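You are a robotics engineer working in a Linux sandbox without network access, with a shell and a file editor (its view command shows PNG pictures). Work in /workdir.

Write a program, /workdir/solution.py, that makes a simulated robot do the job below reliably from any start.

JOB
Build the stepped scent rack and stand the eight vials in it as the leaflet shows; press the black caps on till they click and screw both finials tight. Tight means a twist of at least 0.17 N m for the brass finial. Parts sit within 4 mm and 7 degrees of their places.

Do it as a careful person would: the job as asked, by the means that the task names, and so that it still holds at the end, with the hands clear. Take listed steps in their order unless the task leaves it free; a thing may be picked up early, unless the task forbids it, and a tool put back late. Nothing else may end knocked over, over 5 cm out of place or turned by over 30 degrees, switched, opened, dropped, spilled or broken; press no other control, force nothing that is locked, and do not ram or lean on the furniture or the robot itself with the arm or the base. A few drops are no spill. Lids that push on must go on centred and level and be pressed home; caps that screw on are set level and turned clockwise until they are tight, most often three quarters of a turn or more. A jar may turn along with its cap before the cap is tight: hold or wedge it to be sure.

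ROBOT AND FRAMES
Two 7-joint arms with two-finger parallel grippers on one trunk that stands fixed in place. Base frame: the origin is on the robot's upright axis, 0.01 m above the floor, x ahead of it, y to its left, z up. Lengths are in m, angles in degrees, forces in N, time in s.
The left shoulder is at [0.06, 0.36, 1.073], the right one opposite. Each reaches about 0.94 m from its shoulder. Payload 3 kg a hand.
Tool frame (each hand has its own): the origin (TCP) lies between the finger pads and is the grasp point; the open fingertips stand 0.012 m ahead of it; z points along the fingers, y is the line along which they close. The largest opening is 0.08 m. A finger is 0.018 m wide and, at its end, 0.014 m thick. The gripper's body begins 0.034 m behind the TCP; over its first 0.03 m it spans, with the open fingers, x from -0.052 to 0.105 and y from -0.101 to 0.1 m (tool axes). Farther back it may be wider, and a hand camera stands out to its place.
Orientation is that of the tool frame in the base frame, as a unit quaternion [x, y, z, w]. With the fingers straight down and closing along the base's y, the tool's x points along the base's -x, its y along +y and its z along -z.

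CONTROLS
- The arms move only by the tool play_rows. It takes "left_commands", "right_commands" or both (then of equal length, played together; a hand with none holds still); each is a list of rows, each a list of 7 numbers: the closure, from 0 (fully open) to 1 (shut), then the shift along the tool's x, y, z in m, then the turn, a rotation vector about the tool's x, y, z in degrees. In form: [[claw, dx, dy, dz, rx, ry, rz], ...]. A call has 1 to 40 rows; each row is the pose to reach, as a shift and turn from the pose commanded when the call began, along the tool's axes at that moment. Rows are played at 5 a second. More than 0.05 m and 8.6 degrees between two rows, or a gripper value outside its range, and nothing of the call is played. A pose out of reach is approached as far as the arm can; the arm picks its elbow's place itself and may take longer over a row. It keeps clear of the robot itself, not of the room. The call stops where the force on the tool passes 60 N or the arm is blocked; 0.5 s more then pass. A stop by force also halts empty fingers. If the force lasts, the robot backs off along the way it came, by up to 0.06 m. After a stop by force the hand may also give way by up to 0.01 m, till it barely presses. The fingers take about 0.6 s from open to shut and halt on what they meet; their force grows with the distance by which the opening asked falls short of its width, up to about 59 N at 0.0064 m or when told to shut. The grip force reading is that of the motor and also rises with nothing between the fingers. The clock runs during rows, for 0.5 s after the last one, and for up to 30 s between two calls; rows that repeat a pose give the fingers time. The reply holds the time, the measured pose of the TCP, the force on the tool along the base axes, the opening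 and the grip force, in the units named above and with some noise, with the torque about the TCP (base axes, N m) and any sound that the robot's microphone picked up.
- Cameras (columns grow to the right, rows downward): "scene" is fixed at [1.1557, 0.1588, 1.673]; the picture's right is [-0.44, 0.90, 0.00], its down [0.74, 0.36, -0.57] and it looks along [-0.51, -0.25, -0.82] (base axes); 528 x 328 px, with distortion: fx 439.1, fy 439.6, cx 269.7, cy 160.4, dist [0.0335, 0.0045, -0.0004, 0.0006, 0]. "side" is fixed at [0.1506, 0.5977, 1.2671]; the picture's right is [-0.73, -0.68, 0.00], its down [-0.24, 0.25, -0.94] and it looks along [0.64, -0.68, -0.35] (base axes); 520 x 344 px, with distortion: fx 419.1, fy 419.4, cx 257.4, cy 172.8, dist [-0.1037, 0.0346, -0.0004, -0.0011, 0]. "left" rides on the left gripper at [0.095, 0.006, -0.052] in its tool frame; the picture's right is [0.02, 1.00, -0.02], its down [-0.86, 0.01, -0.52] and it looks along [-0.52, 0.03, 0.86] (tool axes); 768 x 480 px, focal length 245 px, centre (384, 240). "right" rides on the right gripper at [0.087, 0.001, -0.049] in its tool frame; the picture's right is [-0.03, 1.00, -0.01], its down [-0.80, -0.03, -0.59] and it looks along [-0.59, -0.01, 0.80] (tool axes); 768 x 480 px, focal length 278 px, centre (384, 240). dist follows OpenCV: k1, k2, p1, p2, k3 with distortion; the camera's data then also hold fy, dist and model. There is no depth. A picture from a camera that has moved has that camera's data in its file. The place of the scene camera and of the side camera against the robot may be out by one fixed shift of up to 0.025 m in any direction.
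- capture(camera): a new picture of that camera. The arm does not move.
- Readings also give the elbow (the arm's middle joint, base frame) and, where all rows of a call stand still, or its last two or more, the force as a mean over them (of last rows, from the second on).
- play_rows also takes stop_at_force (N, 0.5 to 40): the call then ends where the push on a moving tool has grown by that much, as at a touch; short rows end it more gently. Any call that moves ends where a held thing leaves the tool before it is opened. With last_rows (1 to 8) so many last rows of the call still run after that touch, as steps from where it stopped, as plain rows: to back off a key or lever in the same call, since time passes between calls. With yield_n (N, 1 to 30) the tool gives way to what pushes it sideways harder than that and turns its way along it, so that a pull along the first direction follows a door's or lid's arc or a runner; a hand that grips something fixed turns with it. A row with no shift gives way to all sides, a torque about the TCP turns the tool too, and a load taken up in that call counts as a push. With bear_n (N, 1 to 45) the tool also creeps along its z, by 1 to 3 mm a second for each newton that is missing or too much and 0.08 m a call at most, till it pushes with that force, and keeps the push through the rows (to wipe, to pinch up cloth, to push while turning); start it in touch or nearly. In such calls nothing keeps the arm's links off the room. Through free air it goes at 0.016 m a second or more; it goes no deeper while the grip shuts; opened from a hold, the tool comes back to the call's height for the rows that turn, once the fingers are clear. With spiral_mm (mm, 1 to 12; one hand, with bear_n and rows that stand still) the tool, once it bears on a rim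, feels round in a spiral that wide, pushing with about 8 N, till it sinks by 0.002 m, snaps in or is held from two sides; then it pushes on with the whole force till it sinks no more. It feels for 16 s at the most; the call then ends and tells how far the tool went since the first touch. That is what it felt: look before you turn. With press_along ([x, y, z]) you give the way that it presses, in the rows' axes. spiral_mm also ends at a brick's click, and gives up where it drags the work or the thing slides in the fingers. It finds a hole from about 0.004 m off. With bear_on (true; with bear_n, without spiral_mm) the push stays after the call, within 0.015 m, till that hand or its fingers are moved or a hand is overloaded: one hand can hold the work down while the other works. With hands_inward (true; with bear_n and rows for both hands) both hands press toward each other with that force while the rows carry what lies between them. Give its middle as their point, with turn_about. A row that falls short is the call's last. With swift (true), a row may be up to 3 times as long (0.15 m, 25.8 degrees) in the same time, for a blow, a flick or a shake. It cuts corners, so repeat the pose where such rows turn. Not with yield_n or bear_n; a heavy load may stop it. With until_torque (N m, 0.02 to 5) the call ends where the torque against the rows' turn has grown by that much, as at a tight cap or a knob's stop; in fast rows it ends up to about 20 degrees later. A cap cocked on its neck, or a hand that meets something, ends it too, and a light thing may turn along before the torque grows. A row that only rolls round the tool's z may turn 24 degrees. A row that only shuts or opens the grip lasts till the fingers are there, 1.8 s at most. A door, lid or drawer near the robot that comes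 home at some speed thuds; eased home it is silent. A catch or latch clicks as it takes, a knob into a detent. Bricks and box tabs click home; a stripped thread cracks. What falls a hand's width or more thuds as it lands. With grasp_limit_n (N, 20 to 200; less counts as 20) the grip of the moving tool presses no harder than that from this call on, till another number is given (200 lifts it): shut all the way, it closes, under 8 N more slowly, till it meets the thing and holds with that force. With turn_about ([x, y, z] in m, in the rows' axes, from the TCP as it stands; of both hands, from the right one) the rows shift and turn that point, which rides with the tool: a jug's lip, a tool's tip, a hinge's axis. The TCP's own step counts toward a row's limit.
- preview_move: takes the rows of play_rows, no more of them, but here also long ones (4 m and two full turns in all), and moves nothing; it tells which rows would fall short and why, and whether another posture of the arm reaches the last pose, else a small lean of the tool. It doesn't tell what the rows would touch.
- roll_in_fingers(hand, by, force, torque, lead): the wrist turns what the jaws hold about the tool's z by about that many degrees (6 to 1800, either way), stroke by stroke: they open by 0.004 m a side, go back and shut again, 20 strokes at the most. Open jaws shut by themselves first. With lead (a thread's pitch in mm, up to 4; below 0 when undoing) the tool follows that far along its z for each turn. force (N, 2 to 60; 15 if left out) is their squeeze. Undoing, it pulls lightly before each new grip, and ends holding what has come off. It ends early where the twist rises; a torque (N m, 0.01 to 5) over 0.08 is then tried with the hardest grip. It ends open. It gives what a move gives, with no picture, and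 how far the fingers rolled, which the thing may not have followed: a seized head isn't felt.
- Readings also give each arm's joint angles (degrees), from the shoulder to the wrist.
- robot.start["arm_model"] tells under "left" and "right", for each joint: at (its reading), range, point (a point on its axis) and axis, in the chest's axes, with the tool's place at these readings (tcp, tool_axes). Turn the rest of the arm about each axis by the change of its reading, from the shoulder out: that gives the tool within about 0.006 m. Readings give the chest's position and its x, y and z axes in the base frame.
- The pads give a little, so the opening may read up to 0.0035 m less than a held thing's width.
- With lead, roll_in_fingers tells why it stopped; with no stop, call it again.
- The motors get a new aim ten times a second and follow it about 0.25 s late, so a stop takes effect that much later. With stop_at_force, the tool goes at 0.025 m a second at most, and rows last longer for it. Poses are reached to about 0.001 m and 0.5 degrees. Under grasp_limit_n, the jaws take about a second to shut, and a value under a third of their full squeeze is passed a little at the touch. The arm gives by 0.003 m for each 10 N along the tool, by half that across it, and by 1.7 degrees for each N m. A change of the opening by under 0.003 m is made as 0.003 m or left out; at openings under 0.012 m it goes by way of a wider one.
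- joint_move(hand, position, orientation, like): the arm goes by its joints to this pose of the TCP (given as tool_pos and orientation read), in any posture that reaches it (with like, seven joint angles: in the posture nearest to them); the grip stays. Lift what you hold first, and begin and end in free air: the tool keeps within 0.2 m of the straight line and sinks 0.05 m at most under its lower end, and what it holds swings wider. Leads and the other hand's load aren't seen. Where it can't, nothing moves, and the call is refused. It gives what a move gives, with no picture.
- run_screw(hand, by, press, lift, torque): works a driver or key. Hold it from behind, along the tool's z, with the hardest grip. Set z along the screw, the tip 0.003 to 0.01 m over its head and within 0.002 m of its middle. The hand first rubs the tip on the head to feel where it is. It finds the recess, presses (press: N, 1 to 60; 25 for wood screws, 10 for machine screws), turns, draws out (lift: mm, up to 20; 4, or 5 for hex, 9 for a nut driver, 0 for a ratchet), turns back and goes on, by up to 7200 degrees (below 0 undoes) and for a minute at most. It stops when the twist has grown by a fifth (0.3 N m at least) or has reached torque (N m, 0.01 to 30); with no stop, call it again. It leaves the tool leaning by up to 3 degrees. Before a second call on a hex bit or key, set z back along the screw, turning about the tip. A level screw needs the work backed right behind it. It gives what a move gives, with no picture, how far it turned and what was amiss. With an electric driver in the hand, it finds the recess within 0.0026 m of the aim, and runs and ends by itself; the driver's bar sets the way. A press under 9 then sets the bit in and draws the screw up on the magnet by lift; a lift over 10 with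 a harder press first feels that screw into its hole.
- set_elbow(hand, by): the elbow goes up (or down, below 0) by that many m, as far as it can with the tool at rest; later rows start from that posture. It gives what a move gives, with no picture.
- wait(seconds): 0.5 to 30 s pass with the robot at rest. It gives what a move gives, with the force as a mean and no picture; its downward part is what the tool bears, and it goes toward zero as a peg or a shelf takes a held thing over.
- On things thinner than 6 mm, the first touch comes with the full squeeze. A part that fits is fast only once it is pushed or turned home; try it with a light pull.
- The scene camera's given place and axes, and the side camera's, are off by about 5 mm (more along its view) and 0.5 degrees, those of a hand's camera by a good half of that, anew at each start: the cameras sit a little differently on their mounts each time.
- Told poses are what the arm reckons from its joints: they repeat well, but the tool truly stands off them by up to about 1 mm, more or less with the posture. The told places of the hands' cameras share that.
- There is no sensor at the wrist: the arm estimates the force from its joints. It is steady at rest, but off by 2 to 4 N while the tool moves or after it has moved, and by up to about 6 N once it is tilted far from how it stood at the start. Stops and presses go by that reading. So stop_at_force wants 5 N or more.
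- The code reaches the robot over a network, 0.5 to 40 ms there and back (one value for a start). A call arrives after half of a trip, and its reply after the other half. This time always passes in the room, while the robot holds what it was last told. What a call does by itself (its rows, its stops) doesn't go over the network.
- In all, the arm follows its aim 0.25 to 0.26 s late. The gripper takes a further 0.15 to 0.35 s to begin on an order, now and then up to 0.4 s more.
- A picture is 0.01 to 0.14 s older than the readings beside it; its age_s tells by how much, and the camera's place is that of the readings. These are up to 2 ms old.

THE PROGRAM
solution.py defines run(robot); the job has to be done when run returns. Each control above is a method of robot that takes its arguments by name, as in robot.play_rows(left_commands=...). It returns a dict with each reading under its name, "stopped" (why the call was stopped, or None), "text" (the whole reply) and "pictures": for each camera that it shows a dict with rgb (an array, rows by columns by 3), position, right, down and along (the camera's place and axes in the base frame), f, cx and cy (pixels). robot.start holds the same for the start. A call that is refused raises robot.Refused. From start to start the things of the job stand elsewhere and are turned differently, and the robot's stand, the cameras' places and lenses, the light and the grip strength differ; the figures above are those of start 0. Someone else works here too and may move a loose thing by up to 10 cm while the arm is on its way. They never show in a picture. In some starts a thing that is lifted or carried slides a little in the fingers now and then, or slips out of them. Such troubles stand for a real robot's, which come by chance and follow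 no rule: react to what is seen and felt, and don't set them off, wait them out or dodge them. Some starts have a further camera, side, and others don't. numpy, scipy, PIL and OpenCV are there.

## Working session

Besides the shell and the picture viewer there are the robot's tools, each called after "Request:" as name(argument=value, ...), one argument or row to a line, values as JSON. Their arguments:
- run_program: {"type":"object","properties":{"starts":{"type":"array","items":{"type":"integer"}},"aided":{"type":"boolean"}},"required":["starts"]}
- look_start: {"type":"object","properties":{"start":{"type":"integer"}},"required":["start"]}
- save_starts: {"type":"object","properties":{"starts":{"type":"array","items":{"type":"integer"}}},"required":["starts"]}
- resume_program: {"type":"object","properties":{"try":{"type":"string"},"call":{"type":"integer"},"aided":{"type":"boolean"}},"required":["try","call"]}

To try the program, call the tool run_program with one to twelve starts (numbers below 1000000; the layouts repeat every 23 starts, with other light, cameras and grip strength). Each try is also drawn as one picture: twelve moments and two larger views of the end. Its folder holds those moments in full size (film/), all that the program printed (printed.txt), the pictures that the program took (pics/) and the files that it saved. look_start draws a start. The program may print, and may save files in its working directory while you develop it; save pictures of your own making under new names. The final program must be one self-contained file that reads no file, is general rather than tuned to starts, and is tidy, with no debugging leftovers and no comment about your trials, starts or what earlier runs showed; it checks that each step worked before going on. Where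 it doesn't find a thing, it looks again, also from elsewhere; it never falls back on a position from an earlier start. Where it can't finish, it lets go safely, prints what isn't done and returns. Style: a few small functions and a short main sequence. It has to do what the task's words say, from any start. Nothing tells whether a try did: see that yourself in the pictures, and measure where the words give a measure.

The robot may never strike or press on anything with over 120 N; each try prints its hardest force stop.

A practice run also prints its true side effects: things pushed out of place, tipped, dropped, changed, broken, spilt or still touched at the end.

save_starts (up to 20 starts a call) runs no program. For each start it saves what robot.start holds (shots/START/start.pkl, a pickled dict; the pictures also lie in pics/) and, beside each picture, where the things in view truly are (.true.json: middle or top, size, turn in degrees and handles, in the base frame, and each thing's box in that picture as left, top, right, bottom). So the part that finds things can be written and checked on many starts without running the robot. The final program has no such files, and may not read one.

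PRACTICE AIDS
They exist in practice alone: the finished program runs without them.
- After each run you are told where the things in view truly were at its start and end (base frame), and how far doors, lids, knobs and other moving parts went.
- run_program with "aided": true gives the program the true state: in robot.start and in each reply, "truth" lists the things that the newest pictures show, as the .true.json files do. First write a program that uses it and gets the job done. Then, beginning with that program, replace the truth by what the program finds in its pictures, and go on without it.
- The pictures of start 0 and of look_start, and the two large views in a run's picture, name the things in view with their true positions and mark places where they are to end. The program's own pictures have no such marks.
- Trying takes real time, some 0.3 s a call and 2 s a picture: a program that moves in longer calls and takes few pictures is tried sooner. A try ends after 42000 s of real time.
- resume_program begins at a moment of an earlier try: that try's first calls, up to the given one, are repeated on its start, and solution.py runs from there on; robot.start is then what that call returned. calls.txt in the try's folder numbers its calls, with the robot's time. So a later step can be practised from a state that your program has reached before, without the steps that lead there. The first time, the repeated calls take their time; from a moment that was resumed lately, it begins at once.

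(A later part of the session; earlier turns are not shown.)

Request:
run_program(
  starts=[2,3,4,6,7,10,12,19],
)

```text
start 2: the program ran to its end; ended at 1086 s after 639 calls; force stops 0; side effects: none; picture: runs/042_start2/film.png
truly, at the start (base frame, m): stepped side middle [0.721, -0.133, 0.886], turned 88.0 degrees; stepped side middle [0.726, -0.055, 0.886], turned 86.0 degrees; three well rail middle [0.661, -0.517, 0.847], turned 90.0 degrees; red essence vial middle [0.804, 0.031, 0.859], turned 7.0 degrees; teal essence vial middle [0.746, -0.004, 0.859], turned -89.0 degrees; purple essence vial middle [0.794, -0.019, 0.859], turned 67.0 degrees; three well rail middle [0.574, -0.493, 0.847], turned 82.0 degrees; pink essence vial middle [0.68, 0.084, 0.859], turned -36.0 degrees; orange essence vial middle [0.616, 0.085, 0.859], turned -49.0 degrees; green essence vial middle [0.601, 0.037, 0.859], turned -153.0 degrees; two well rail middle [0.751, -0.506, 0.847], turned 98.0 degrees; yellow essence vial middle [0.682, -0.016, 0.859], turned 161.0 degrees; blue essence vial middle [0.603, -0.023, 0.859], turned 71.0 degrees; black pin cap middle [0.569, -0.267, 0.841], turned -175.0 degrees; black pin cap middle [0.582, -0.3, 0.841], turned -164.0 degrees; black pin cap middle [0.593, -0.116, 0.841], turned -125.0 degrees
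truly, at the end (base frame, m): stepped side middle [0.71, -0.352, 0.892], turned -94.0 degrees; stepped side middle [0.722, -0.175, 0.892], turned -94.0 degrees; three well rail middle [0.676, -0.261, 0.874], turned 86.0 degrees; red essence vial middle [0.804, 0.031, 0.859], turned 7.0 degrees; teal essence vial middle [0.746, -0.004, 0.859], turned -89.0 degrees; purple essence vial middle [0.794, -0.019, 0.859], turned 67.0 degrees; three well rail middle [0.717, -0.263, 0.901], turned -94.0 degrees; pink essence vial middle [0.68, 0.084, 0.859], turned -36.0 degrees; orange essence vial middle [0.616, 0.085, 0.859], turned -49.0 degrees; green essence vial middle [0.601, 0.037, 0.859], turned -153.0 degrees; two well rail middle [0.751, -0.506, 0.847], turned 98.0 degrees; yellow essence vial middle [0.682, -0.016, 0.859], turned 161.0 degrees; blue essence vial middle [0.604, -0.023, 0.859], turned 71.0 degrees; black pin cap middle [0.541, -0.274, 0.833], turned -23.0 degrees; black pin cap middle [0.67, -0.35, 0.888], turned -164.0 degrees; black pin cap middle [0.593, -0.115, 0.841], turned -125.0 degrees
                                                                                                                                                                                                                                                                                                                                                                                                                                                                                                                                                                                                                                                                                                                                                                                                                                                                                                                                                                                                                                                                                                                                                                                                                                                                                                                 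                                                                                                                                                                                                                                                                                                                                                                                                                                                                                                                                                                                                                                                                                                                                                                                                                                                                                                                                                                                                                                                                                                                                                                                                                                                                               end

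start 3: the program ran to its end; ended at 1054 s after 495 calls; force stops 0; side effects: none; picture: runs/042_start3/film.png
truly, at the start (base frame, m): stepped side middle [0.747, 0.059, 0.889], turned 91.0 degrees; stepped side middle [0.747, 0.111, 0.889], turned 91.0 degrees; three well rail middle [0.718, -0.348, 0.85], turned 91.0 degrees; red essence vial middle [0.694, 0.215, 0.862], turned -86.0 degrees; teal essence vial middle [0.726, 0.158, 0.862], turned 127.0 degrees; purple essence vial middle [0.744, 0.235, 0.862], turned 129.0 degrees; three well rail middle [0.611, -0.389, 0.846], turned 94.0 degrees; pink essence vial middle [0.684, 0.152, 0.862], turned -72.0 degrees; orange essence vial middle [0.782, 0.173, 0.862], turned 73.0 degrees; green essence vial middle [0.628, 0.2, 0.862], turned -2.0 degrees; two well rail middle [0.779, -0.335, 0.85], turned 84.0 degrees; yellow essence vial middle [0.623, 0.114, 0.862], turned 46.0 degrees; blue essence vial middle [0.618, 0.16, 0.862], turned 152.0 degrees; black pin cap middle [0.588, -0.074, 0.836], turned -88.0 degrees; black pin cap middle [0.656, 0.071, 0.844], turned 166.0 degrees; black pin cap middle [0.59, -0.168, 0.836], turned -8.0 degrees
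truly, at the end (base frame, m): stepped side middle [0.753, -0.189, 0.895], turned -89.0 degrees; stepped side middle [0.751, -0.01, 0.895], turned -89.0 degrees; three well rail middle [0.713, -0.099, 0.877], turned 91.0 degrees; red essence vial middle [0.695, 0.216, 0.862], turned -86.0 degrees; teal essence vial middle [0.726, 0.158, 0.862], turned 127.0 degrees; purple essence vial middle [0.744, 0.235, 0.862], turned 129.0 degrees; three well rail middle [0.753, -0.099, 0.905], turned 90.0 degrees; pink essence vial middle [0.684, 0.152, 0.862], turned -72.0 degrees; orange essence vial middle [0.782, 0.173, 0.862], turned 73.0 degrees; green essence vial middle [0.628, 0.2, 0.862], turned -2.0 degrees; two well rail middle [0.779, -0.335, 0.85], turned 84.0 degrees; yellow essence vial middle [0.623, 0.114, 0.862], turned 46.0 degrees; blue essence vial middle [0.618, 0.16, 0.862], turned 152.0 degrees; black pin cap middle [0.831, -0.227, 0.844], turned -1.0 degrees; black pin cap middle [0.712, -0.011, 0.891], turned 91.0 degrees; black pin cap middle [0.59, -0.168, 0.836], turned -8.0 degrees
                                                                                                                                                                                                                                                                                                                                                                                                                                                                                                                                                                                                                                                                                                                                                                                                                                                                                                                                                                                                                                                                                                                                                                                                                                                                                                                             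                                                                                                                                                                                                                                                                                                                                                                                                                                                                                                                                                                                                                                                                                                                                                                                                                                                                                                                                                                                                                                                                                                                                                                                                                                                                   end

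start 4: the program ran to its end; ended at 1166 s after 741 calls; force stops 0; side effects: none; picture: runs/042_start4/film.png
truly, at the start (base frame, m): stepped side middle [0.778, -0.038, 0.885], turned 94.0 degrees; stepped side middle [0.766, 0.031, 0.885], turned 96.0 degrees; three well rail middle [0.773, -0.41, 0.848], turned 103.0 degrees; red essence vial middle [0.705, 0.069, 0.859], turned 44.0 degrees; purple essence vial middle [0.691, 0.152, 0.859], turned -67.0 degrees; teal essence vial middle [0.647, 0.152, 0.859], turned 3.0 degrees; three well rail middle [0.71, -0.401, 0.848], turned 107.0 degrees; yellow essence vial middle [0.733, 0.147, 0.859], turned 165.0 degrees; pink essence vial middle [0.816, 0.086, 0.859], turned -20.0 degrees; blue essence vial middle [0.659, 0.09, 0.859], turned -94.0 degrees; two well rail middle [0.864, -0.387, 0.848], turned 103.0 degrees; orange essence vial middle [0.754, 0.11, 0.859], turned 177.0 degrees; green essence vial middle [0.808, 0.145, 0.859], turned -124.0 degrees; black pin cap middle [0.636, -0.224, 0.834], turned 0.0 degrees; black pin cap middle [0.71, -0.272, 0.841], turned -158.0 degrees; black pin cap middle [0.641, -0.07, 0.841], turned -52.0 degrees
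truly, at the end (base frame, m): stepped side middle [0.801, -0.256, 0.891], turned -84.0 degrees; stepped side middle [0.781, -0.085, 0.891], turned -84.0 degrees; three well rail middle [0.754, -0.175, 0.873], turned 97.0 degrees; red essence vial middle [0.705, 0.07, 0.859], turned 44.0 degrees; purple essence vial middle [0.691, 0.152, 0.859], turned -67.0 degrees; teal essence vial middle [0.647, 0.152, 0.859], turned 3.0 degrees; three well rail middle [0.791, -0.17, 0.9], turned 97.0 degrees; yellow essence vial middle [0.733, 0.147, 0.859], turned 165.0 degrees; pink essence vial middle [0.816, 0.086, 0.859], turned -20.0 degrees; blue essence vial middle [0.66, 0.09, 0.859], turned -94.0 degrees; two well rail middle [0.865, -0.387, 0.848], turned 103.0 degrees; orange essence vial middle [0.754, 0.11, 0.859], turned 177.0 degrees; green essence vial middle [0.808, 0.145, 0.859], turned -124.0 degrees; black pin cap middle [0.636, -0.224, 0.834], turned 0.0 degrees; black pin cap middle [0.713, -0.275, 0.841], turned -66.0 degrees; black pin cap middle [0.641, -0.07, 0.841], turned -52.0 degrees
                                                                                                                                                                                                                                                                                                                                                                                                                                                                                                                                                                                                                                                                                                                                                                                                                                                                                                                                                                                                                                                                                                                                                                                                                                                                                                                            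                                                                                                                                                                                                                                                                                                                                                                                                                                                                                                                                                                                                                                                                                                                                                                                                                                                                                                                                                                                                                                                                                                                                                                                                                                                                    end

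start 6: the program ran to its end; ended at 1007 s after 456 calls; force stops 0; side effects: organ cap11 on the floor; picture: runs/042_start6/film.png
truly, at the start (base frame, m): stepped side middle [0.739, -0.064, 0.881], turned 93.0 degrees; stepped side middle [0.737, -0.014, 0.881], turned 93.0 degrees; three well rail middle [0.723, -0.452, 0.842], turned 87.0 degrees; red essence vial middle [0.674, 0.115, 0.854], turned -50.0 degrees; green essence vial middle [0.63, 0.105, 0.854], turned -135.0 degrees; orange essence vial middle [0.764, 0.048, 0.854], turned 12.0 degrees; three well rail middle [0.642, -0.462, 0.842], turned 84.0 degrees; pink essence vial middle [0.596, -0.003, 0.854], turned -132.0 degrees; yellow essence vial middle [0.785, 0.076, 0.854], turned -10.0 degrees; teal essence vial middle [0.661, 0.036, 0.854], turned 43.0 degrees; two well rail middle [0.785, -0.445, 0.842], turned 80.0 degrees; purple essence vial middle [0.714, 0.108, 0.854], turned 10.0 degrees; blue essence vial middle [0.725, 0.034, 0.854], turned 111.0 degrees; black pin cap middle [0.638, -0.014, 0.836], turned -90.0 degrees; black pin cap middle [0.579, -0.077, 0.828], turned 85.0 degrees; black pin cap middle [0.652, -0.185, 0.836], turned -180.0 degrees
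truly, at the end (base frame, m): stepped side middle [0.745, -0.132, 0.886], turned -87.0 degrees; stepped side middle [0.754, -0.306, 0.886], turned -87.0 degrees; three well rail middle [0.75, -0.219, 0.896], turned 93.0 degrees; red essence vial middle [0.674, 0.115, 0.854], turned -50.0 degrees; green essence vial middle [0.63, 0.105, 0.854], turned -135.0 degrees; orange essence vial middle [0.764, 0.048, 0.854], turned 12.0 degrees; three well rail middle [0.711, -0.221, 0.868], turned -87.0 degrees; pink essence vial middle [0.596, -0.003, 0.854], turned -132.0 degrees; yellow essence vial middle [0.785, 0.076, 0.854], turned -10.0 degrees; teal essence vial middle [0.661, 0.036, 0.854], turned 43.0 degrees; two well rail middle [0.786, -0.445, 0.842], turned 81.0 degrees; purple essence vial middle [0.714, 0.108, 0.854], turned 10.0 degrees; blue essence vial middle [0.725, 0.034, 0.854], turned 111.0 degrees; black pin cap middle [0.638, -0.014, 0.836], turned -90.0 degrees; black pin cap middle [0.579, -0.077, 0.828], turned 85.0 degrees; black pin cap middle [0.652, -0.184, 0.836], turned -180.0 degrees
                                                                                                                                                                                                                                                                                                                                                                                                                                                                                                                                                                                                                                                                                                                                                                                                                                                                                                                                                                                                                                                                                                                                                                                                                                                                                                                  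                                                                                                                                                                                                                                                                                                                                                                                                                                                                                                                                                                                                                                                                                                                                                                                                                                                                                                                                                                                                                                                                                                                                                                                                                                                                              end

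start 7: the program ran to its end; ended at 1427 s after 714 calls; force stops 0; side effects: none; picture: runs/042_start7/film.png
truly, at the start (base frame, m): stepped side middle [0.754, 0.044, 0.875], turned 91.0 degrees; stepped side middle [0.756, 0.096, 0.875], turned 94.0 degrees; three well rail middle [0.817, -0.349, 0.837], turned 91.0 degrees; red essence vial middle [0.726, 0.168, 0.848], turned -82.0 degrees; teal essence vial middle [0.689, 0.123, 0.848], turned -56.0 degrees; purple essence vial middle [0.792, 0.214, 0.848], turned 160.0 degrees; three well rail middle [0.656, -0.356, 0.837], turned 90.0 degrees; pink essence vial middle [0.679, 0.181, 0.848], turned 103.0 degrees; orange essence vial middle [0.747, 0.125, 0.848], turned 39.0 degrees; green essence vial middle [0.651, 0.11, 0.848], turned -77.0 degrees; two well rail middle [0.734, -0.378, 0.837], turned 106.0 degrees; yellow essence vial middle [0.619, 0.144, 0.848], turned 29.0 degrees; blue essence vial middle [0.792, 0.164, 0.848], turned 151.0 degrees; black pin cap middle [0.768, 0.003, 0.83], turned 167.0 degrees; black pin cap middle [0.599, 0.059, 0.823], turned -129.0 degrees; black pin cap middle [0.654, -0.096, 0.83], turned 114.0 degrees
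truly, at the end (base frame, m): stepped side middle [0.773, -0.211, 0.88], turned -88.0 degrees; stepped side middle [0.766, -0.039, 0.88], turned -88.0 degrees; three well rail middle [0.77, -0.126, 0.889], turned 92.0 degrees; red essence vial middle [0.726, 0.168, 0.848], turned -82.0 degrees; teal essence vial middle [0.689, 0.123, 0.848], turned -56.0 degrees; purple essence vial middle [0.793, 0.214, 0.848], turned 160.0 degrees; three well rail middle [0.731, -0.126, 0.863], turned 92.0 degrees; pink essence vial middle [0.679, 0.181, 0.848], turned 103.0 degrees; orange essence vial middle [0.747, 0.125, 0.848], turned 39.0 degrees; green essence vial middle [0.651, 0.11, 0.848], turned -77.0 degrees; two well rail middle [0.734, -0.378, 0.837], turned 106.0 degrees; yellow essence vial middle [0.619, 0.144, 0.848], turned 29.0 degrees; blue essence vial middle [0.792, 0.164, 0.848], turned 151.0 degrees; black pin cap middle [0.768, 0.003, 0.83], turned 167.0 degrees; black pin cap middle [0.727, -0.04, 0.877], turned -176.0 degrees; black pin cap middle [0.607, -0.067, 0.823], turned -118.0 degrees
                                                                                                                                                                                                                                                                                                                                                                                                                                                                                                                                                                                                                                                                                                                                                                                                                                                                                                                                                                                                                                                                                                                                                                                                                                                                                                                       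                                                                                                                                                                                                                                                                                                                                                                                                                                                                                                                                                                                                                                                                                                                                                                                                                                                                                                                                                                                                                                                                                                                                                                                                                                                                         end

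start 10: the program ran to its end; ended at 1402 s after 706 calls; force stops 0; side effects: none; picture: runs/042_start10/film.png
truly, at the start (base frame, m): stepped side middle [0.739, -0.135, 0.875], turned 87.0 degrees; stepped side middle [0.73, -0.103, 0.875], turned 88.0 degrees; three well rail middle [0.686, -0.531, 0.836], turned -85.0 degrees; red essence vial middle [0.667, -0.032, 0.848], turned -156.0 degrees; purple essence vial middle [0.79, -0.024, 0.848], turned 34.0 degrees; teal essence vial middle [0.806, 0.037, 0.848], turned 10.0 degrees; three well rail middle [0.621, -0.518, 0.836], turned 88.0 degrees; orange essence vial middle [0.711, -0.061, 0.848], turned 79.0 degrees; green essence vial middle [0.606, -0.028, 0.848], turned -87.0 degrees; pink essence vial middle [0.748, 0.007, 0.848], turned 156.0 degrees; two well rail middle [0.755, -0.534, 0.836], turned -93.0 degrees; blue essence vial middle [0.683, 0.045, 0.848], turned -50.0 degrees; yellow essence vial middle [0.623, 0.035, 0.848], turned -168.0 degrees; black pin cap middle [0.579, -0.168, 0.822], turned -68.0 degrees; black pin cap middle [0.605, -0.116, 0.83], turned 131.0 degrees; black pin cap middle [0.646, -0.219, 0.83], turned 172.0 degrees
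truly, at the end (base frame, m): stepped side middle [0.731, -0.377, 0.88], turned -93.0 degrees; stepped side middle [0.739, -0.203, 0.88], turned -93.0 degrees; three well rail middle [0.697, -0.288, 0.862], turned -93.0 degrees; red essence vial middle [0.667, -0.032, 0.848], turned -156.0 degrees; purple essence vial middle [0.79, -0.024, 0.848], turned 34.0 degrees; teal essence vial middle [0.806, 0.037, 0.848], turned 10.0 degrees; three well rail middle [0.735, -0.29, 0.89], turned 87.0 degrees; orange essence vial middle [0.711, -0.061, 0.848], turned 79.0 degrees; green essence vial middle [0.606, -0.028, 0.848], turned -87.0 degrees; pink essence vial middle [0.748, 0.007, 0.848], turned 156.0 degrees; two well rail middle [0.756, -0.534, 0.836], turned -93.0 degrees; blue essence vial middle [0.684, 0.045, 0.848], turned -50.0 degrees; yellow essence vial middle [0.623, 0.035, 0.848], turned -168.0 degrees; black pin cap middle [0.731, -0.377, 0.904], turned -72.0 degrees; black pin cap middle [0.7, -0.201, 0.877], turned -140.0 degrees; black pin cap middle [0.692, -0.375, 0.877], turned -175.0 degrees
                                                                                                                                                                                                                                                                                                                                                                                                                                                                                                                                                                                                                                                                                                                                                                                                                                                                                                                                                                                                                                                                                                                                                                                                                                                                                                                 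                                                                                                                                                                                                                                                                                                                                                                                                                                                                                                                                                                                                                                                                                                                                                                                                                                                                                                                                                                                                                                                                                                                                                                                                                                                                               end

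start 12: the program ran to its end; ended at 501 s after 229 calls; force stops 0; side effects: none; picture: runs/042_start12/film.png
truly, at the start (base frame, m): stepped side middle [0.695, 0.017, 0.879], turned 92.0 degrees; stepped side middle [0.693, 0.068, 0.879], turned 92.0 degrees; three well rail middle [0.684, -0.375, 0.84], turned 90.0 degrees; red essence vial middle [0.691, 0.185, 0.852], turned -120.0 degrees; green essence vial middle [0.636, 0.095, 0.852], turned 60.0 degrees; teal essence vial middle [0.67, 0.115, 0.852], turned 95.0 degrees; three well rail middle [0.738, -0.406, 0.84], turned 90.0 degrees; orange essence vial middle [0.724, 0.168, 0.852], turned -144.0 degrees; yellow essence vial middle [0.619, 0.139, 0.852], turned 140.0 degrees; blue essence vial middle [0.757, 0.106, 0.852], turned -71.0 degrees; two well rail middle [0.59, -0.397, 0.84], turned 76.0 degrees; pink essence vial middle [0.559, 0.172, 0.852], turned -24.0 degrees; purple essence vial middle [0.595, 0.096, 0.852], turned -175.0 degrees; black pin cap middle [0.556, -0.052, 0.834], turned -56.0 degrees; black pin cap middle [0.608, -0.086, 0.834], turned -174.0 degrees; black pin cap middle [0.598, -0.007, 0.834], turned 67.0 degrees
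truly, at the end (base frame, m): stepped side middle [0.701, -0.051, 0.885], turned -88.0 degrees; stepped side middle [0.709, -0.226, 0.885], turned -88.0 degrees; three well rail middle [0.684, -0.375, 0.84], turned 90.0 degrees; red essence vial middle [0.691, 0.185, 0.852], turned -120.0 degrees; green essence vial middle [0.636, 0.095, 0.852], turned 60.0 degrees; teal essence vial middle [0.67, 0.115, 0.852], turned 95.0 degrees; three well rail middle [0.609, -0.232, 0.846], turned 99.0 degrees; orange essence vial middle [0.724, 0.168, 0.852], turned -144.0 degrees; yellow essence vial middle [0.619, 0.139, 0.852], turned 140.0 degrees; blue essence vial middle [0.757, 0.106, 0.852], turned -71.0 degrees; two well rail middle [0.59, -0.397, 0.84], turned 77.0 degrees; pink essence vial middle [0.559, 0.172, 0.852], turned -24.0 degrees; purple essence vial middle [0.595, 0.096, 0.852], turned -175.0 degrees; black pin cap middle [0.556, -0.052, 0.834], turned -56.0 degrees; black pin cap middle [0.608, -0.086, 0.834], turned -174.0 degrees; black pin cap middle [0.598, -0.007, 0.834], turned 67.0 degrees
                                                                                                                                                                                                                                                                                                                                                                                                                                                                                                                                                                                                                                                                                                                                                                                                                                                                                                                                                                                                                                                                                                                                                                                                                                                                                                                    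                                                                                                                                                                                                                                                                                                                                                                                                                                                                                                                                                                                                                                                                                                                                                                                                                                                                                                                                                                                                                                                                                                                                                                                                                                                                            end

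start 19: the program ran to its end; ended at 1546 s after 897 calls; force stops 0; side effects: none; picture: runs/042_start19/film.png
truly, at the start (base frame, m): stepped side middle [0.796, -0.203, 0.887], turned 84.0 degrees; stepped side middle [0.814, -0.14, 0.887], turned 83.0 degrees; three well rail middle [0.799, -0.58, 0.85], turned 74.0 degrees; red essence vial middle [0.681, -0.102, 0.861], turned -66.0 degrees; purple essence vial middle [0.737, -0.089, 0.861], turned -59.0 degrees; teal essence vial middle [0.761, -0.036, 0.861], turned 48.0 degrees; three well rail middle [0.648, -0.595, 0.85], turned 90.0 degrees; yellow essence vial middle [0.819, -0.074, 0.861], turned -78.0 degrees; pink essence vial middle [0.708, -0.143, 0.861], turned -88.0 degrees; blue essence vial middle [0.696, -0.011, 0.861], turned 2.0 degrees; two well rail middle [0.736, -0.575, 0.85], turned -104.0 degrees; orange essence vial middle [0.869, -0.067, 0.861], turned -113.0 degrees; green essence vial middle [0.842, -0.1, 0.861], turned 112.0 degrees; black pin cap middle [0.646, -0.168, 0.836], turned -170.0 degrees; black pin cap middle [0.652, -0.254, 0.844], turned 132.0 degrees; black pin cap middle [0.691, -0.18, 0.844], turned -59.0 degrees
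truly, at the end (base frame, m): stepped side middle [0.794, -0.268, 0.892], turned -96.0 degrees; stepped side middle [0.777, -0.435, 0.892], turned -96.0 degrees; three well rail middle [0.786, -0.351, 0.901], turned 84.0 degrees; red essence vial middle [0.681, -0.102, 0.861], turned -66.0 degrees; purple essence vial middle [0.737, -0.089, 0.861], turned -59.0 degrees; teal essence vial middle [0.762, -0.036, 0.861], turned 48.0 degrees; three well rail middle [0.748, -0.348, 0.875], turned 84.0 degrees; yellow essence vial middle [0.819, -0.074, 0.861], turned -78.0 degrees; pink essence vial middle [0.708, -0.143, 0.861], turned -88.0 degrees; blue essence vial middle [0.696, -0.011, 0.861], turned 2.0 degrees; two well rail middle [0.736, -0.575, 0.85], turned -104.0 degrees; orange essence vial middle [0.869, -0.067, 0.861], turned -113.0 degrees; green essence vial middle [0.842, -0.1, 0.861], turned 112.0 degrees; black pin cap middle [0.646, -0.168, 0.836], turned -170.0 degrees; black pin cap middle [0.74, -0.432, 0.889], turned -36.0 degrees; black pin cap middle [0.757, -0.264, 0.889], turned -139.0 degrees
                                                                                                                                                                                                                                                                                                                                                                                                                                                                                                                                                                                                                                                                                                                                                                                                                                                                                                                                                                                                                                                                                                                                                                                                                                                                                                           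                                                                                                                                                                                                                                                                                                                                                                                                                                                                                                                                                                                                                                                                                                                                                                                                                                                                                                                                                                                                                                                                                                                                                                                                                                                                                     end
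```

```bash
cd /workdir; ls runs | tail -12; for s in 2 3 4 6 7 10 12 19; do echo "#### $s"; grep -E "==|DROPPED|TROUBLE|found|tumbled|plan|Error|Not done|Traceback" runs/042_start$s/printed.txt | cut -c1-220 | tail -22; done
```

```text
041_start3
041_start4
041_start6
041_start7
042_start10
042_start12
042_start19
042_start2
042_start3
042_start4
042_start6
042_start7
#### 2
198/53 plan right 1[w22/33 103/18>-4/0]
225/58 == black cap
225/58 plan right 1[w16/25 -15/0>11/0]
238/60 DROPPED 2
238/60 TROUBLE black cap: it slipped
266/70 found black cap 0.72 [ 620.7 -322.1  840.5] yaw 0.0 tilt 0
266/70 plan right 1[w16/25 0/6>-4/6]
294/73 == black cap
294/73 plan right 1[w16/25 15/0>-4/0]
309/75 DROPPED 0
309/75 TROUBLE black cap: it slipped
337/85 plan right 2[w16/25 30/6>-19/6]
353/87 TROUBLE black cap: it slipped out of the fingers
381/97 found black cap 0.69 [ 548.1 -244.9  834.8] yaw 0.0 tilt 0
381/97 plan right 1[w16/25 0/6>11/6]
389/99 TROUBLE black cap: it is not seen
415/109 found black cap 0.74 [ 540.6 -274.5  834.1] yaw -0.0 tilt 0
415/109 plan right 3[w16/25 15/12>-19/12]
504/114 TROUBLE black cap: it does not go into its place
539/125 plan right 4[w16/25 -0/6>-34/6]
629/130 TROUBLE black cap: it does not go into its place
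Not done: black cap: it does not go into its place. Not fitted: maple two well rail, red vial, orange vial, yellow vial, green vial, teal vial, blue vial, purple vial, pink vial, black cap, black cap, black cap, brass fi
#### 3
270/70 found black cap 0.62 [ 686.9 -180.9  861.5] yaw 11.0 tilt 0
270/70 plan right 7[w16/22 -4/12>15/12]
296/73 == black cap
296/73 plan left 1[w16/26 -60/0>-14/0]
312/75 DROPPED 0
312/75 TROUBLE black cap: it slipped
342/85 found brass finial 0.55 [ 563.8 -263.5  837.5] yaw 169.1 tilt 128
342/85 plan right 2[w16/26 90/6>15/6]
369/88 == black cap
369/88 plan right 5[w16/26 -0/12>15/12]
384/90 DROPPED 9
384/90 TROUBLE black cap: it slipped
412/100 found black cap 0.66 [ 829.5 -224.2  844.3] yaw 85.2 tilt 93
412/100 TROUBLE black cap: no hand can get at it
438/110 found black cap 0.81 [ 830.1 -226.8  844. ] yaw -92.4 tilt 89
438/110 TROUBLE black cap: no hand can get at it
465/120 found black cap 0.74 [ 830.6 -226.7  843.9] yaw -91.3 tilt 90
465/120 found brass finial 0.55 [ 563.9 -263.9  837.3] yaw -166.2 tilt 129
465/120 TROUBLE black cap: no hand can get at it
491/130 found black cap 0.73 [ 829.3 -226.5  844.7] yaw -89.1 tilt 89
491/130 TROUBLE black cap: no hand can get at it
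Not done: black cap: no hand can get at it. Not fitted: maple two well rail, red vial, orange vial, yellow vial, green vial, teal vial, blue vial, purple vial, pink vial, black cap, black cap, brass finial, brass finial.
#### 4
149/39 found maple three well rail 0.84 [ 777.9 -396.1  847.4] yaw 8.1 tilt 1
149/39 plan right 0[w22/32 8/7>6/6]
175/44 == maple three well rail
175/44 plan right 0[w22/32 17/0>6/0]
188/46 DROPPED 9
188/46 TROUBLE maple three well rail: it slipped
216/56 found maple three well rail 0.37 [ 751.5 -169.6  883.7] yaw 6.4 tilt 8
216/56 tumbled maple three well rail 0.84 [ 790.3 -171.3  899.9] yaw 6.2 tilt 0
216/56 plan right 0[w22/32 6/0>6/0]
227/60 == black cap
227/60 plan right 1[w15/25 15/0>21/0]
240/62 DROPPED 3
240/62 TROUBLE black cap: it slipped
268/72 plan right 2[w15/25 0/6>6/6]
357/77 TROUBLE black cap: it does not go into its place
392/88 plan right 3[w15/25 15/12>36/12]
482/93 TROUBLE black cap: it does not go into its place
517/104 plan right 3[w15/25 -15/12>-8/12]
606/109 TROUBLE black cap: it does not go into its place
641/120 plan right 4[w15/25 30/18>22/18]
731/125 TROUBLE black cap: it does not go into its place
Not done: black cap: it does not go into its place. Not fitted: maple two well rail, red vial, orange vial, yellow vial, green vial, teal vial, blue vial, purple vial, pink vial, black cap, black cap, black cap, black ca
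#### 6
265/72 plan right 0[w22/33 -4/2>3/0]
278/74 DROPPED 4
278/74 TROUBLE maple three well rail: it slipped
306/84 found maple three well rail 0.34 [ 709.8 -199.5  870.6] yaw 3.0 tilt 4
306/84 tumbled maple three well rail 0.68 [ 726.1 -382.6  866.9] yaw 10.6 tilt 18
306/84 plan right 1[w22/33 11/18>3/0]
332/89 == black cap
332/89 plan right 1[w15/25 15/0>18/0]
345/91 DROPPED 1
345/91 TROUBLE black cap: it slipped
373/101 found black cap 0.64 [ 917.2 -642.8  850.9] yaw 27.2 tilt 49
373/101 found brass finial 0.68 [ 805.1 -383.6  846. ] yaw -161.2 tilt 27
373/101 TROUBLE black cap: no hand can get at it
399/111 found black cap 0.40 [ 753.5 -533.5  830.1] yaw -53.0 tilt 93
399/111 found brass finial 0.58 [ 582.2 -311.1  832.2] yaw -176.5 tilt 88
399/111 TROUBLE black cap: no hand can get at it
426/121 found black cap 0.62 [ 919.1 -645.8  849.4] yaw -5.6 tilt 61
426/121 found brass finial 0.53 [ 582.2 -311.1  833.3] yaw -178.5 tilt 87
426/121 TROUBLE black cap: no hand can get at it
452/131 found black cap 0.63 [ 917.2 -641.7  849.5] yaw 75.1 tilt 92
452/131 TROUBLE black cap: no hand can get at it
Not done: black cap: no hand can get at it. Not fitted: maple two well rail, red vial, orange vial, yellow vial, green vial, teal vial, blue vial, purple vial, pink vial, black cap, black cap, black cap, black cap, brass
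#### 7
344/88 found black cap 0.70 [ 676.7 -181.9  830.2] yaw 0.0 tilt 0
344/88 plan right 2[w15/25 15/6>3/6]
371/91 == black cap
371/91 plan right 4[w15/25 15/12>17/12]
390/93 DROPPED 0
390/93 TROUBLE black cap: it slipped
418/103 plan right 5[w15/25 30/6>3/6]
438/105 TROUBLE black cap: the fingers do not get round it
466/115 found black cap 0.82 [583.2  86.1 823.1] yaw -0.0 tilt 0
466/115 plan right 2[w15/25 30/0>-12/0]
494/118 == black cap
494/118 plan right RELAY 31[w15/20 149/38>2/31]
514/120 TROUBLE black cap: the fingers do not get round it
543/130 plan right RELAY 32[w15/20 149/37>32/31]
564/132 TROUBLE black cap: the fingers do not get round it
593/142 plan left RELAY 33[w15/20 -29/21>-133/48]
610/144 TROUBLE black cap: the fingers do not get round it
638/154 plan right RELAY 33[w15/20 150/37>17/31]
659/156 TROUBLE black cap: the fingers do not get round it
688/166 plan right RELAY 40[w15/20 150/37>32/31]
710/168 TROUBLE black cap: the fingers do not get round it
Not done: black cap: the fingers do not get round it. Not fitted: maple two well rail, red vial, orange vial, yellow vial, green vial, teal vial, blue vial, purple vial, pink vial, black cap, black cap, brass finial, bra
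#### 10
464/108 == black cap
464/108 plan right 5[w15/25 -0/18>13/18]
479/110 DROPPED 4
479/110 TROUBLE black cap: it slipped
507/120 found black cap 0.65 [ 597.1 -190.9  830.1] yaw -0.0 tilt 0
507/120 plan right 1[w15/25 15/0>13/0]
537/123 == black cap
537/123 plan right RELAY 41[w15/25 -7/2>-3/0]
556/126 plan right RELAY 25[w15/25 -3/25>12/48]
575/129 plan right RELAY 9[w15/25 12/11>-3/6]
581/131 plan right 1[w15/25 -3/0>13/0]
594/133 DROPPED 11
594/133 TROUBLE black cap: it slipped
622/143 found black cap 0.65 [ 719.5 -171.6  831.3] yaw 111.1 tilt 94
622/143 TROUBLE black cap: no hand can get at it
649/153 found black cap 0.68 [ 719.9 -173.6  832.5] yaw -67.9 tilt 91
649/153 TROUBLE black cap: no hand can get at it
676/163 found black cap 0.65 [ 719.3 -171.4  831.3] yaw 113.1 tilt 93
676/163 TROUBLE black cap: no hand can get at it
702/173 found black cap 0.65 [ 719.7 -171.6  831.5] yaw 111.2 tilt 96
702/173 TROUBLE black cap: no hand can get at it
Not done: black cap: no hand can get at it. Not fitted: maple two well rail, red vial, orange vial, yellow vial, green vial, teal vial, blue vial, purple vial, pink vial, black cap, brass finial, brass finial.
#### 12
33/13 found brass finial 0.71 [ 542.1 -144.5  832.7] yaw 0.6 tilt 22
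39/14 == oak side
39/14 plan right 2[w10/20 -178/0>3/0]
64/19 == oak side
64/19 plan right 2[w10/20 -178/0>3/0]
89/24 == maple three well rail
89/24 plan right 0[w22/33 0/0>3/0]
100/26 TROUBLE maple three well rail: it slipped out of the fingers
128/36 plan right 0[w22/33 3/0>2/0]
144/38 DROPPED 7
144/38 TROUBLE maple three well rail: it slipped
172/48 found maple three well rail 0.55 [ 610.  -232.5  846.1] yaw 8.8 tilt 7
172/48 tumbled maple three well rail 0.78 [ 610.  -232.4  846.2] yaw 8.8 tilt 173
172/48 TROUBLE maple three well rail: no hand can get at it
199/58 found maple three well rail 0.47 [ 610.  -232.7  846.2] yaw 8.8 tilt 8
199/58 tumbled maple three well rail 0.66 [ 609.9 -232.6  846.2] yaw 8.8 tilt 172
199/58 found maple two well rail 0.67 [ 590.3 -397.5  840.5] yaw -12.8 tilt 0
199/58 TROUBLE maple three well rail: no hand can get at it
225/68 found maple three well rail 0.55 [ 609.8 -232.4  846.3] yaw 8.8 tilt 7
225/68 tumbled maple three well rail 0.79 [ 609.7 -232.3  846.3] yaw 8.8 tilt 173
225/68 TROUBLE maple three well rail: no hand can get at it
Not done: maple three well rail: no hand can get at it. Not fitted: maple three well rail, maple three well rail, maple two well rail, red vial, orange vial, yellow vial, green vial, teal vial, blue vial, purple vial, pi
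#### 19
337/82 TROUBLE black cap: it slipped
365/92 found black cap 0.78 [ 689.8 -204.5  844.9] yaw -33.5 tilt 91
365/92 plan right RELAY 62[w15/20 -34/1>174/0]
387/95 plan right RELAY 31[w15/24 -6/25>114/48]
407/98 plan right RELAY 10[w15/24 -52/6>9/12]
414/100 plan right 2[w15/24 9/6>9/6]
437/103 == black cap
437/103 plan right 1[w15/24 -30/0>9/0]
452/105 DROPPED 4
452/105 TROUBLE black cap: it slipped
480/115 found black cap 0.73 [ 691.2 -292.3  847.7] yaw 80.0 tilt 36
480/115 plan right RELAY 14[w15/19 85/18>9/25]
501/118 plan right 1[w15/24 1/0>-21/0]
589/123 TROUBLE black cap: it does not go into its place
624/134 plan right 2[w15/24 16/6>-6/6]
645/136 TROUBLE black cap: the fingers do not get round it
673/146 found black cap 0.87 [ 651.  -589.3  847.2] yaw 0.0 tilt 0
673/146 plan right 2[w15/24 0/6>24/6]
762/151 TROUBLE black cap: it does not go into its place
797/162 plan right 2[w15/24 15/6>-36/6]
887/167 TROUBLE black cap: it does not go into its place
Not done: black cap: it does not go into its place. Not fitted: maple two well rail, red vial, orange vial, yellow vial, green vial, teal vial, blue vial, purple vial, pink vial, black cap, black cap, brass finial, brass
```

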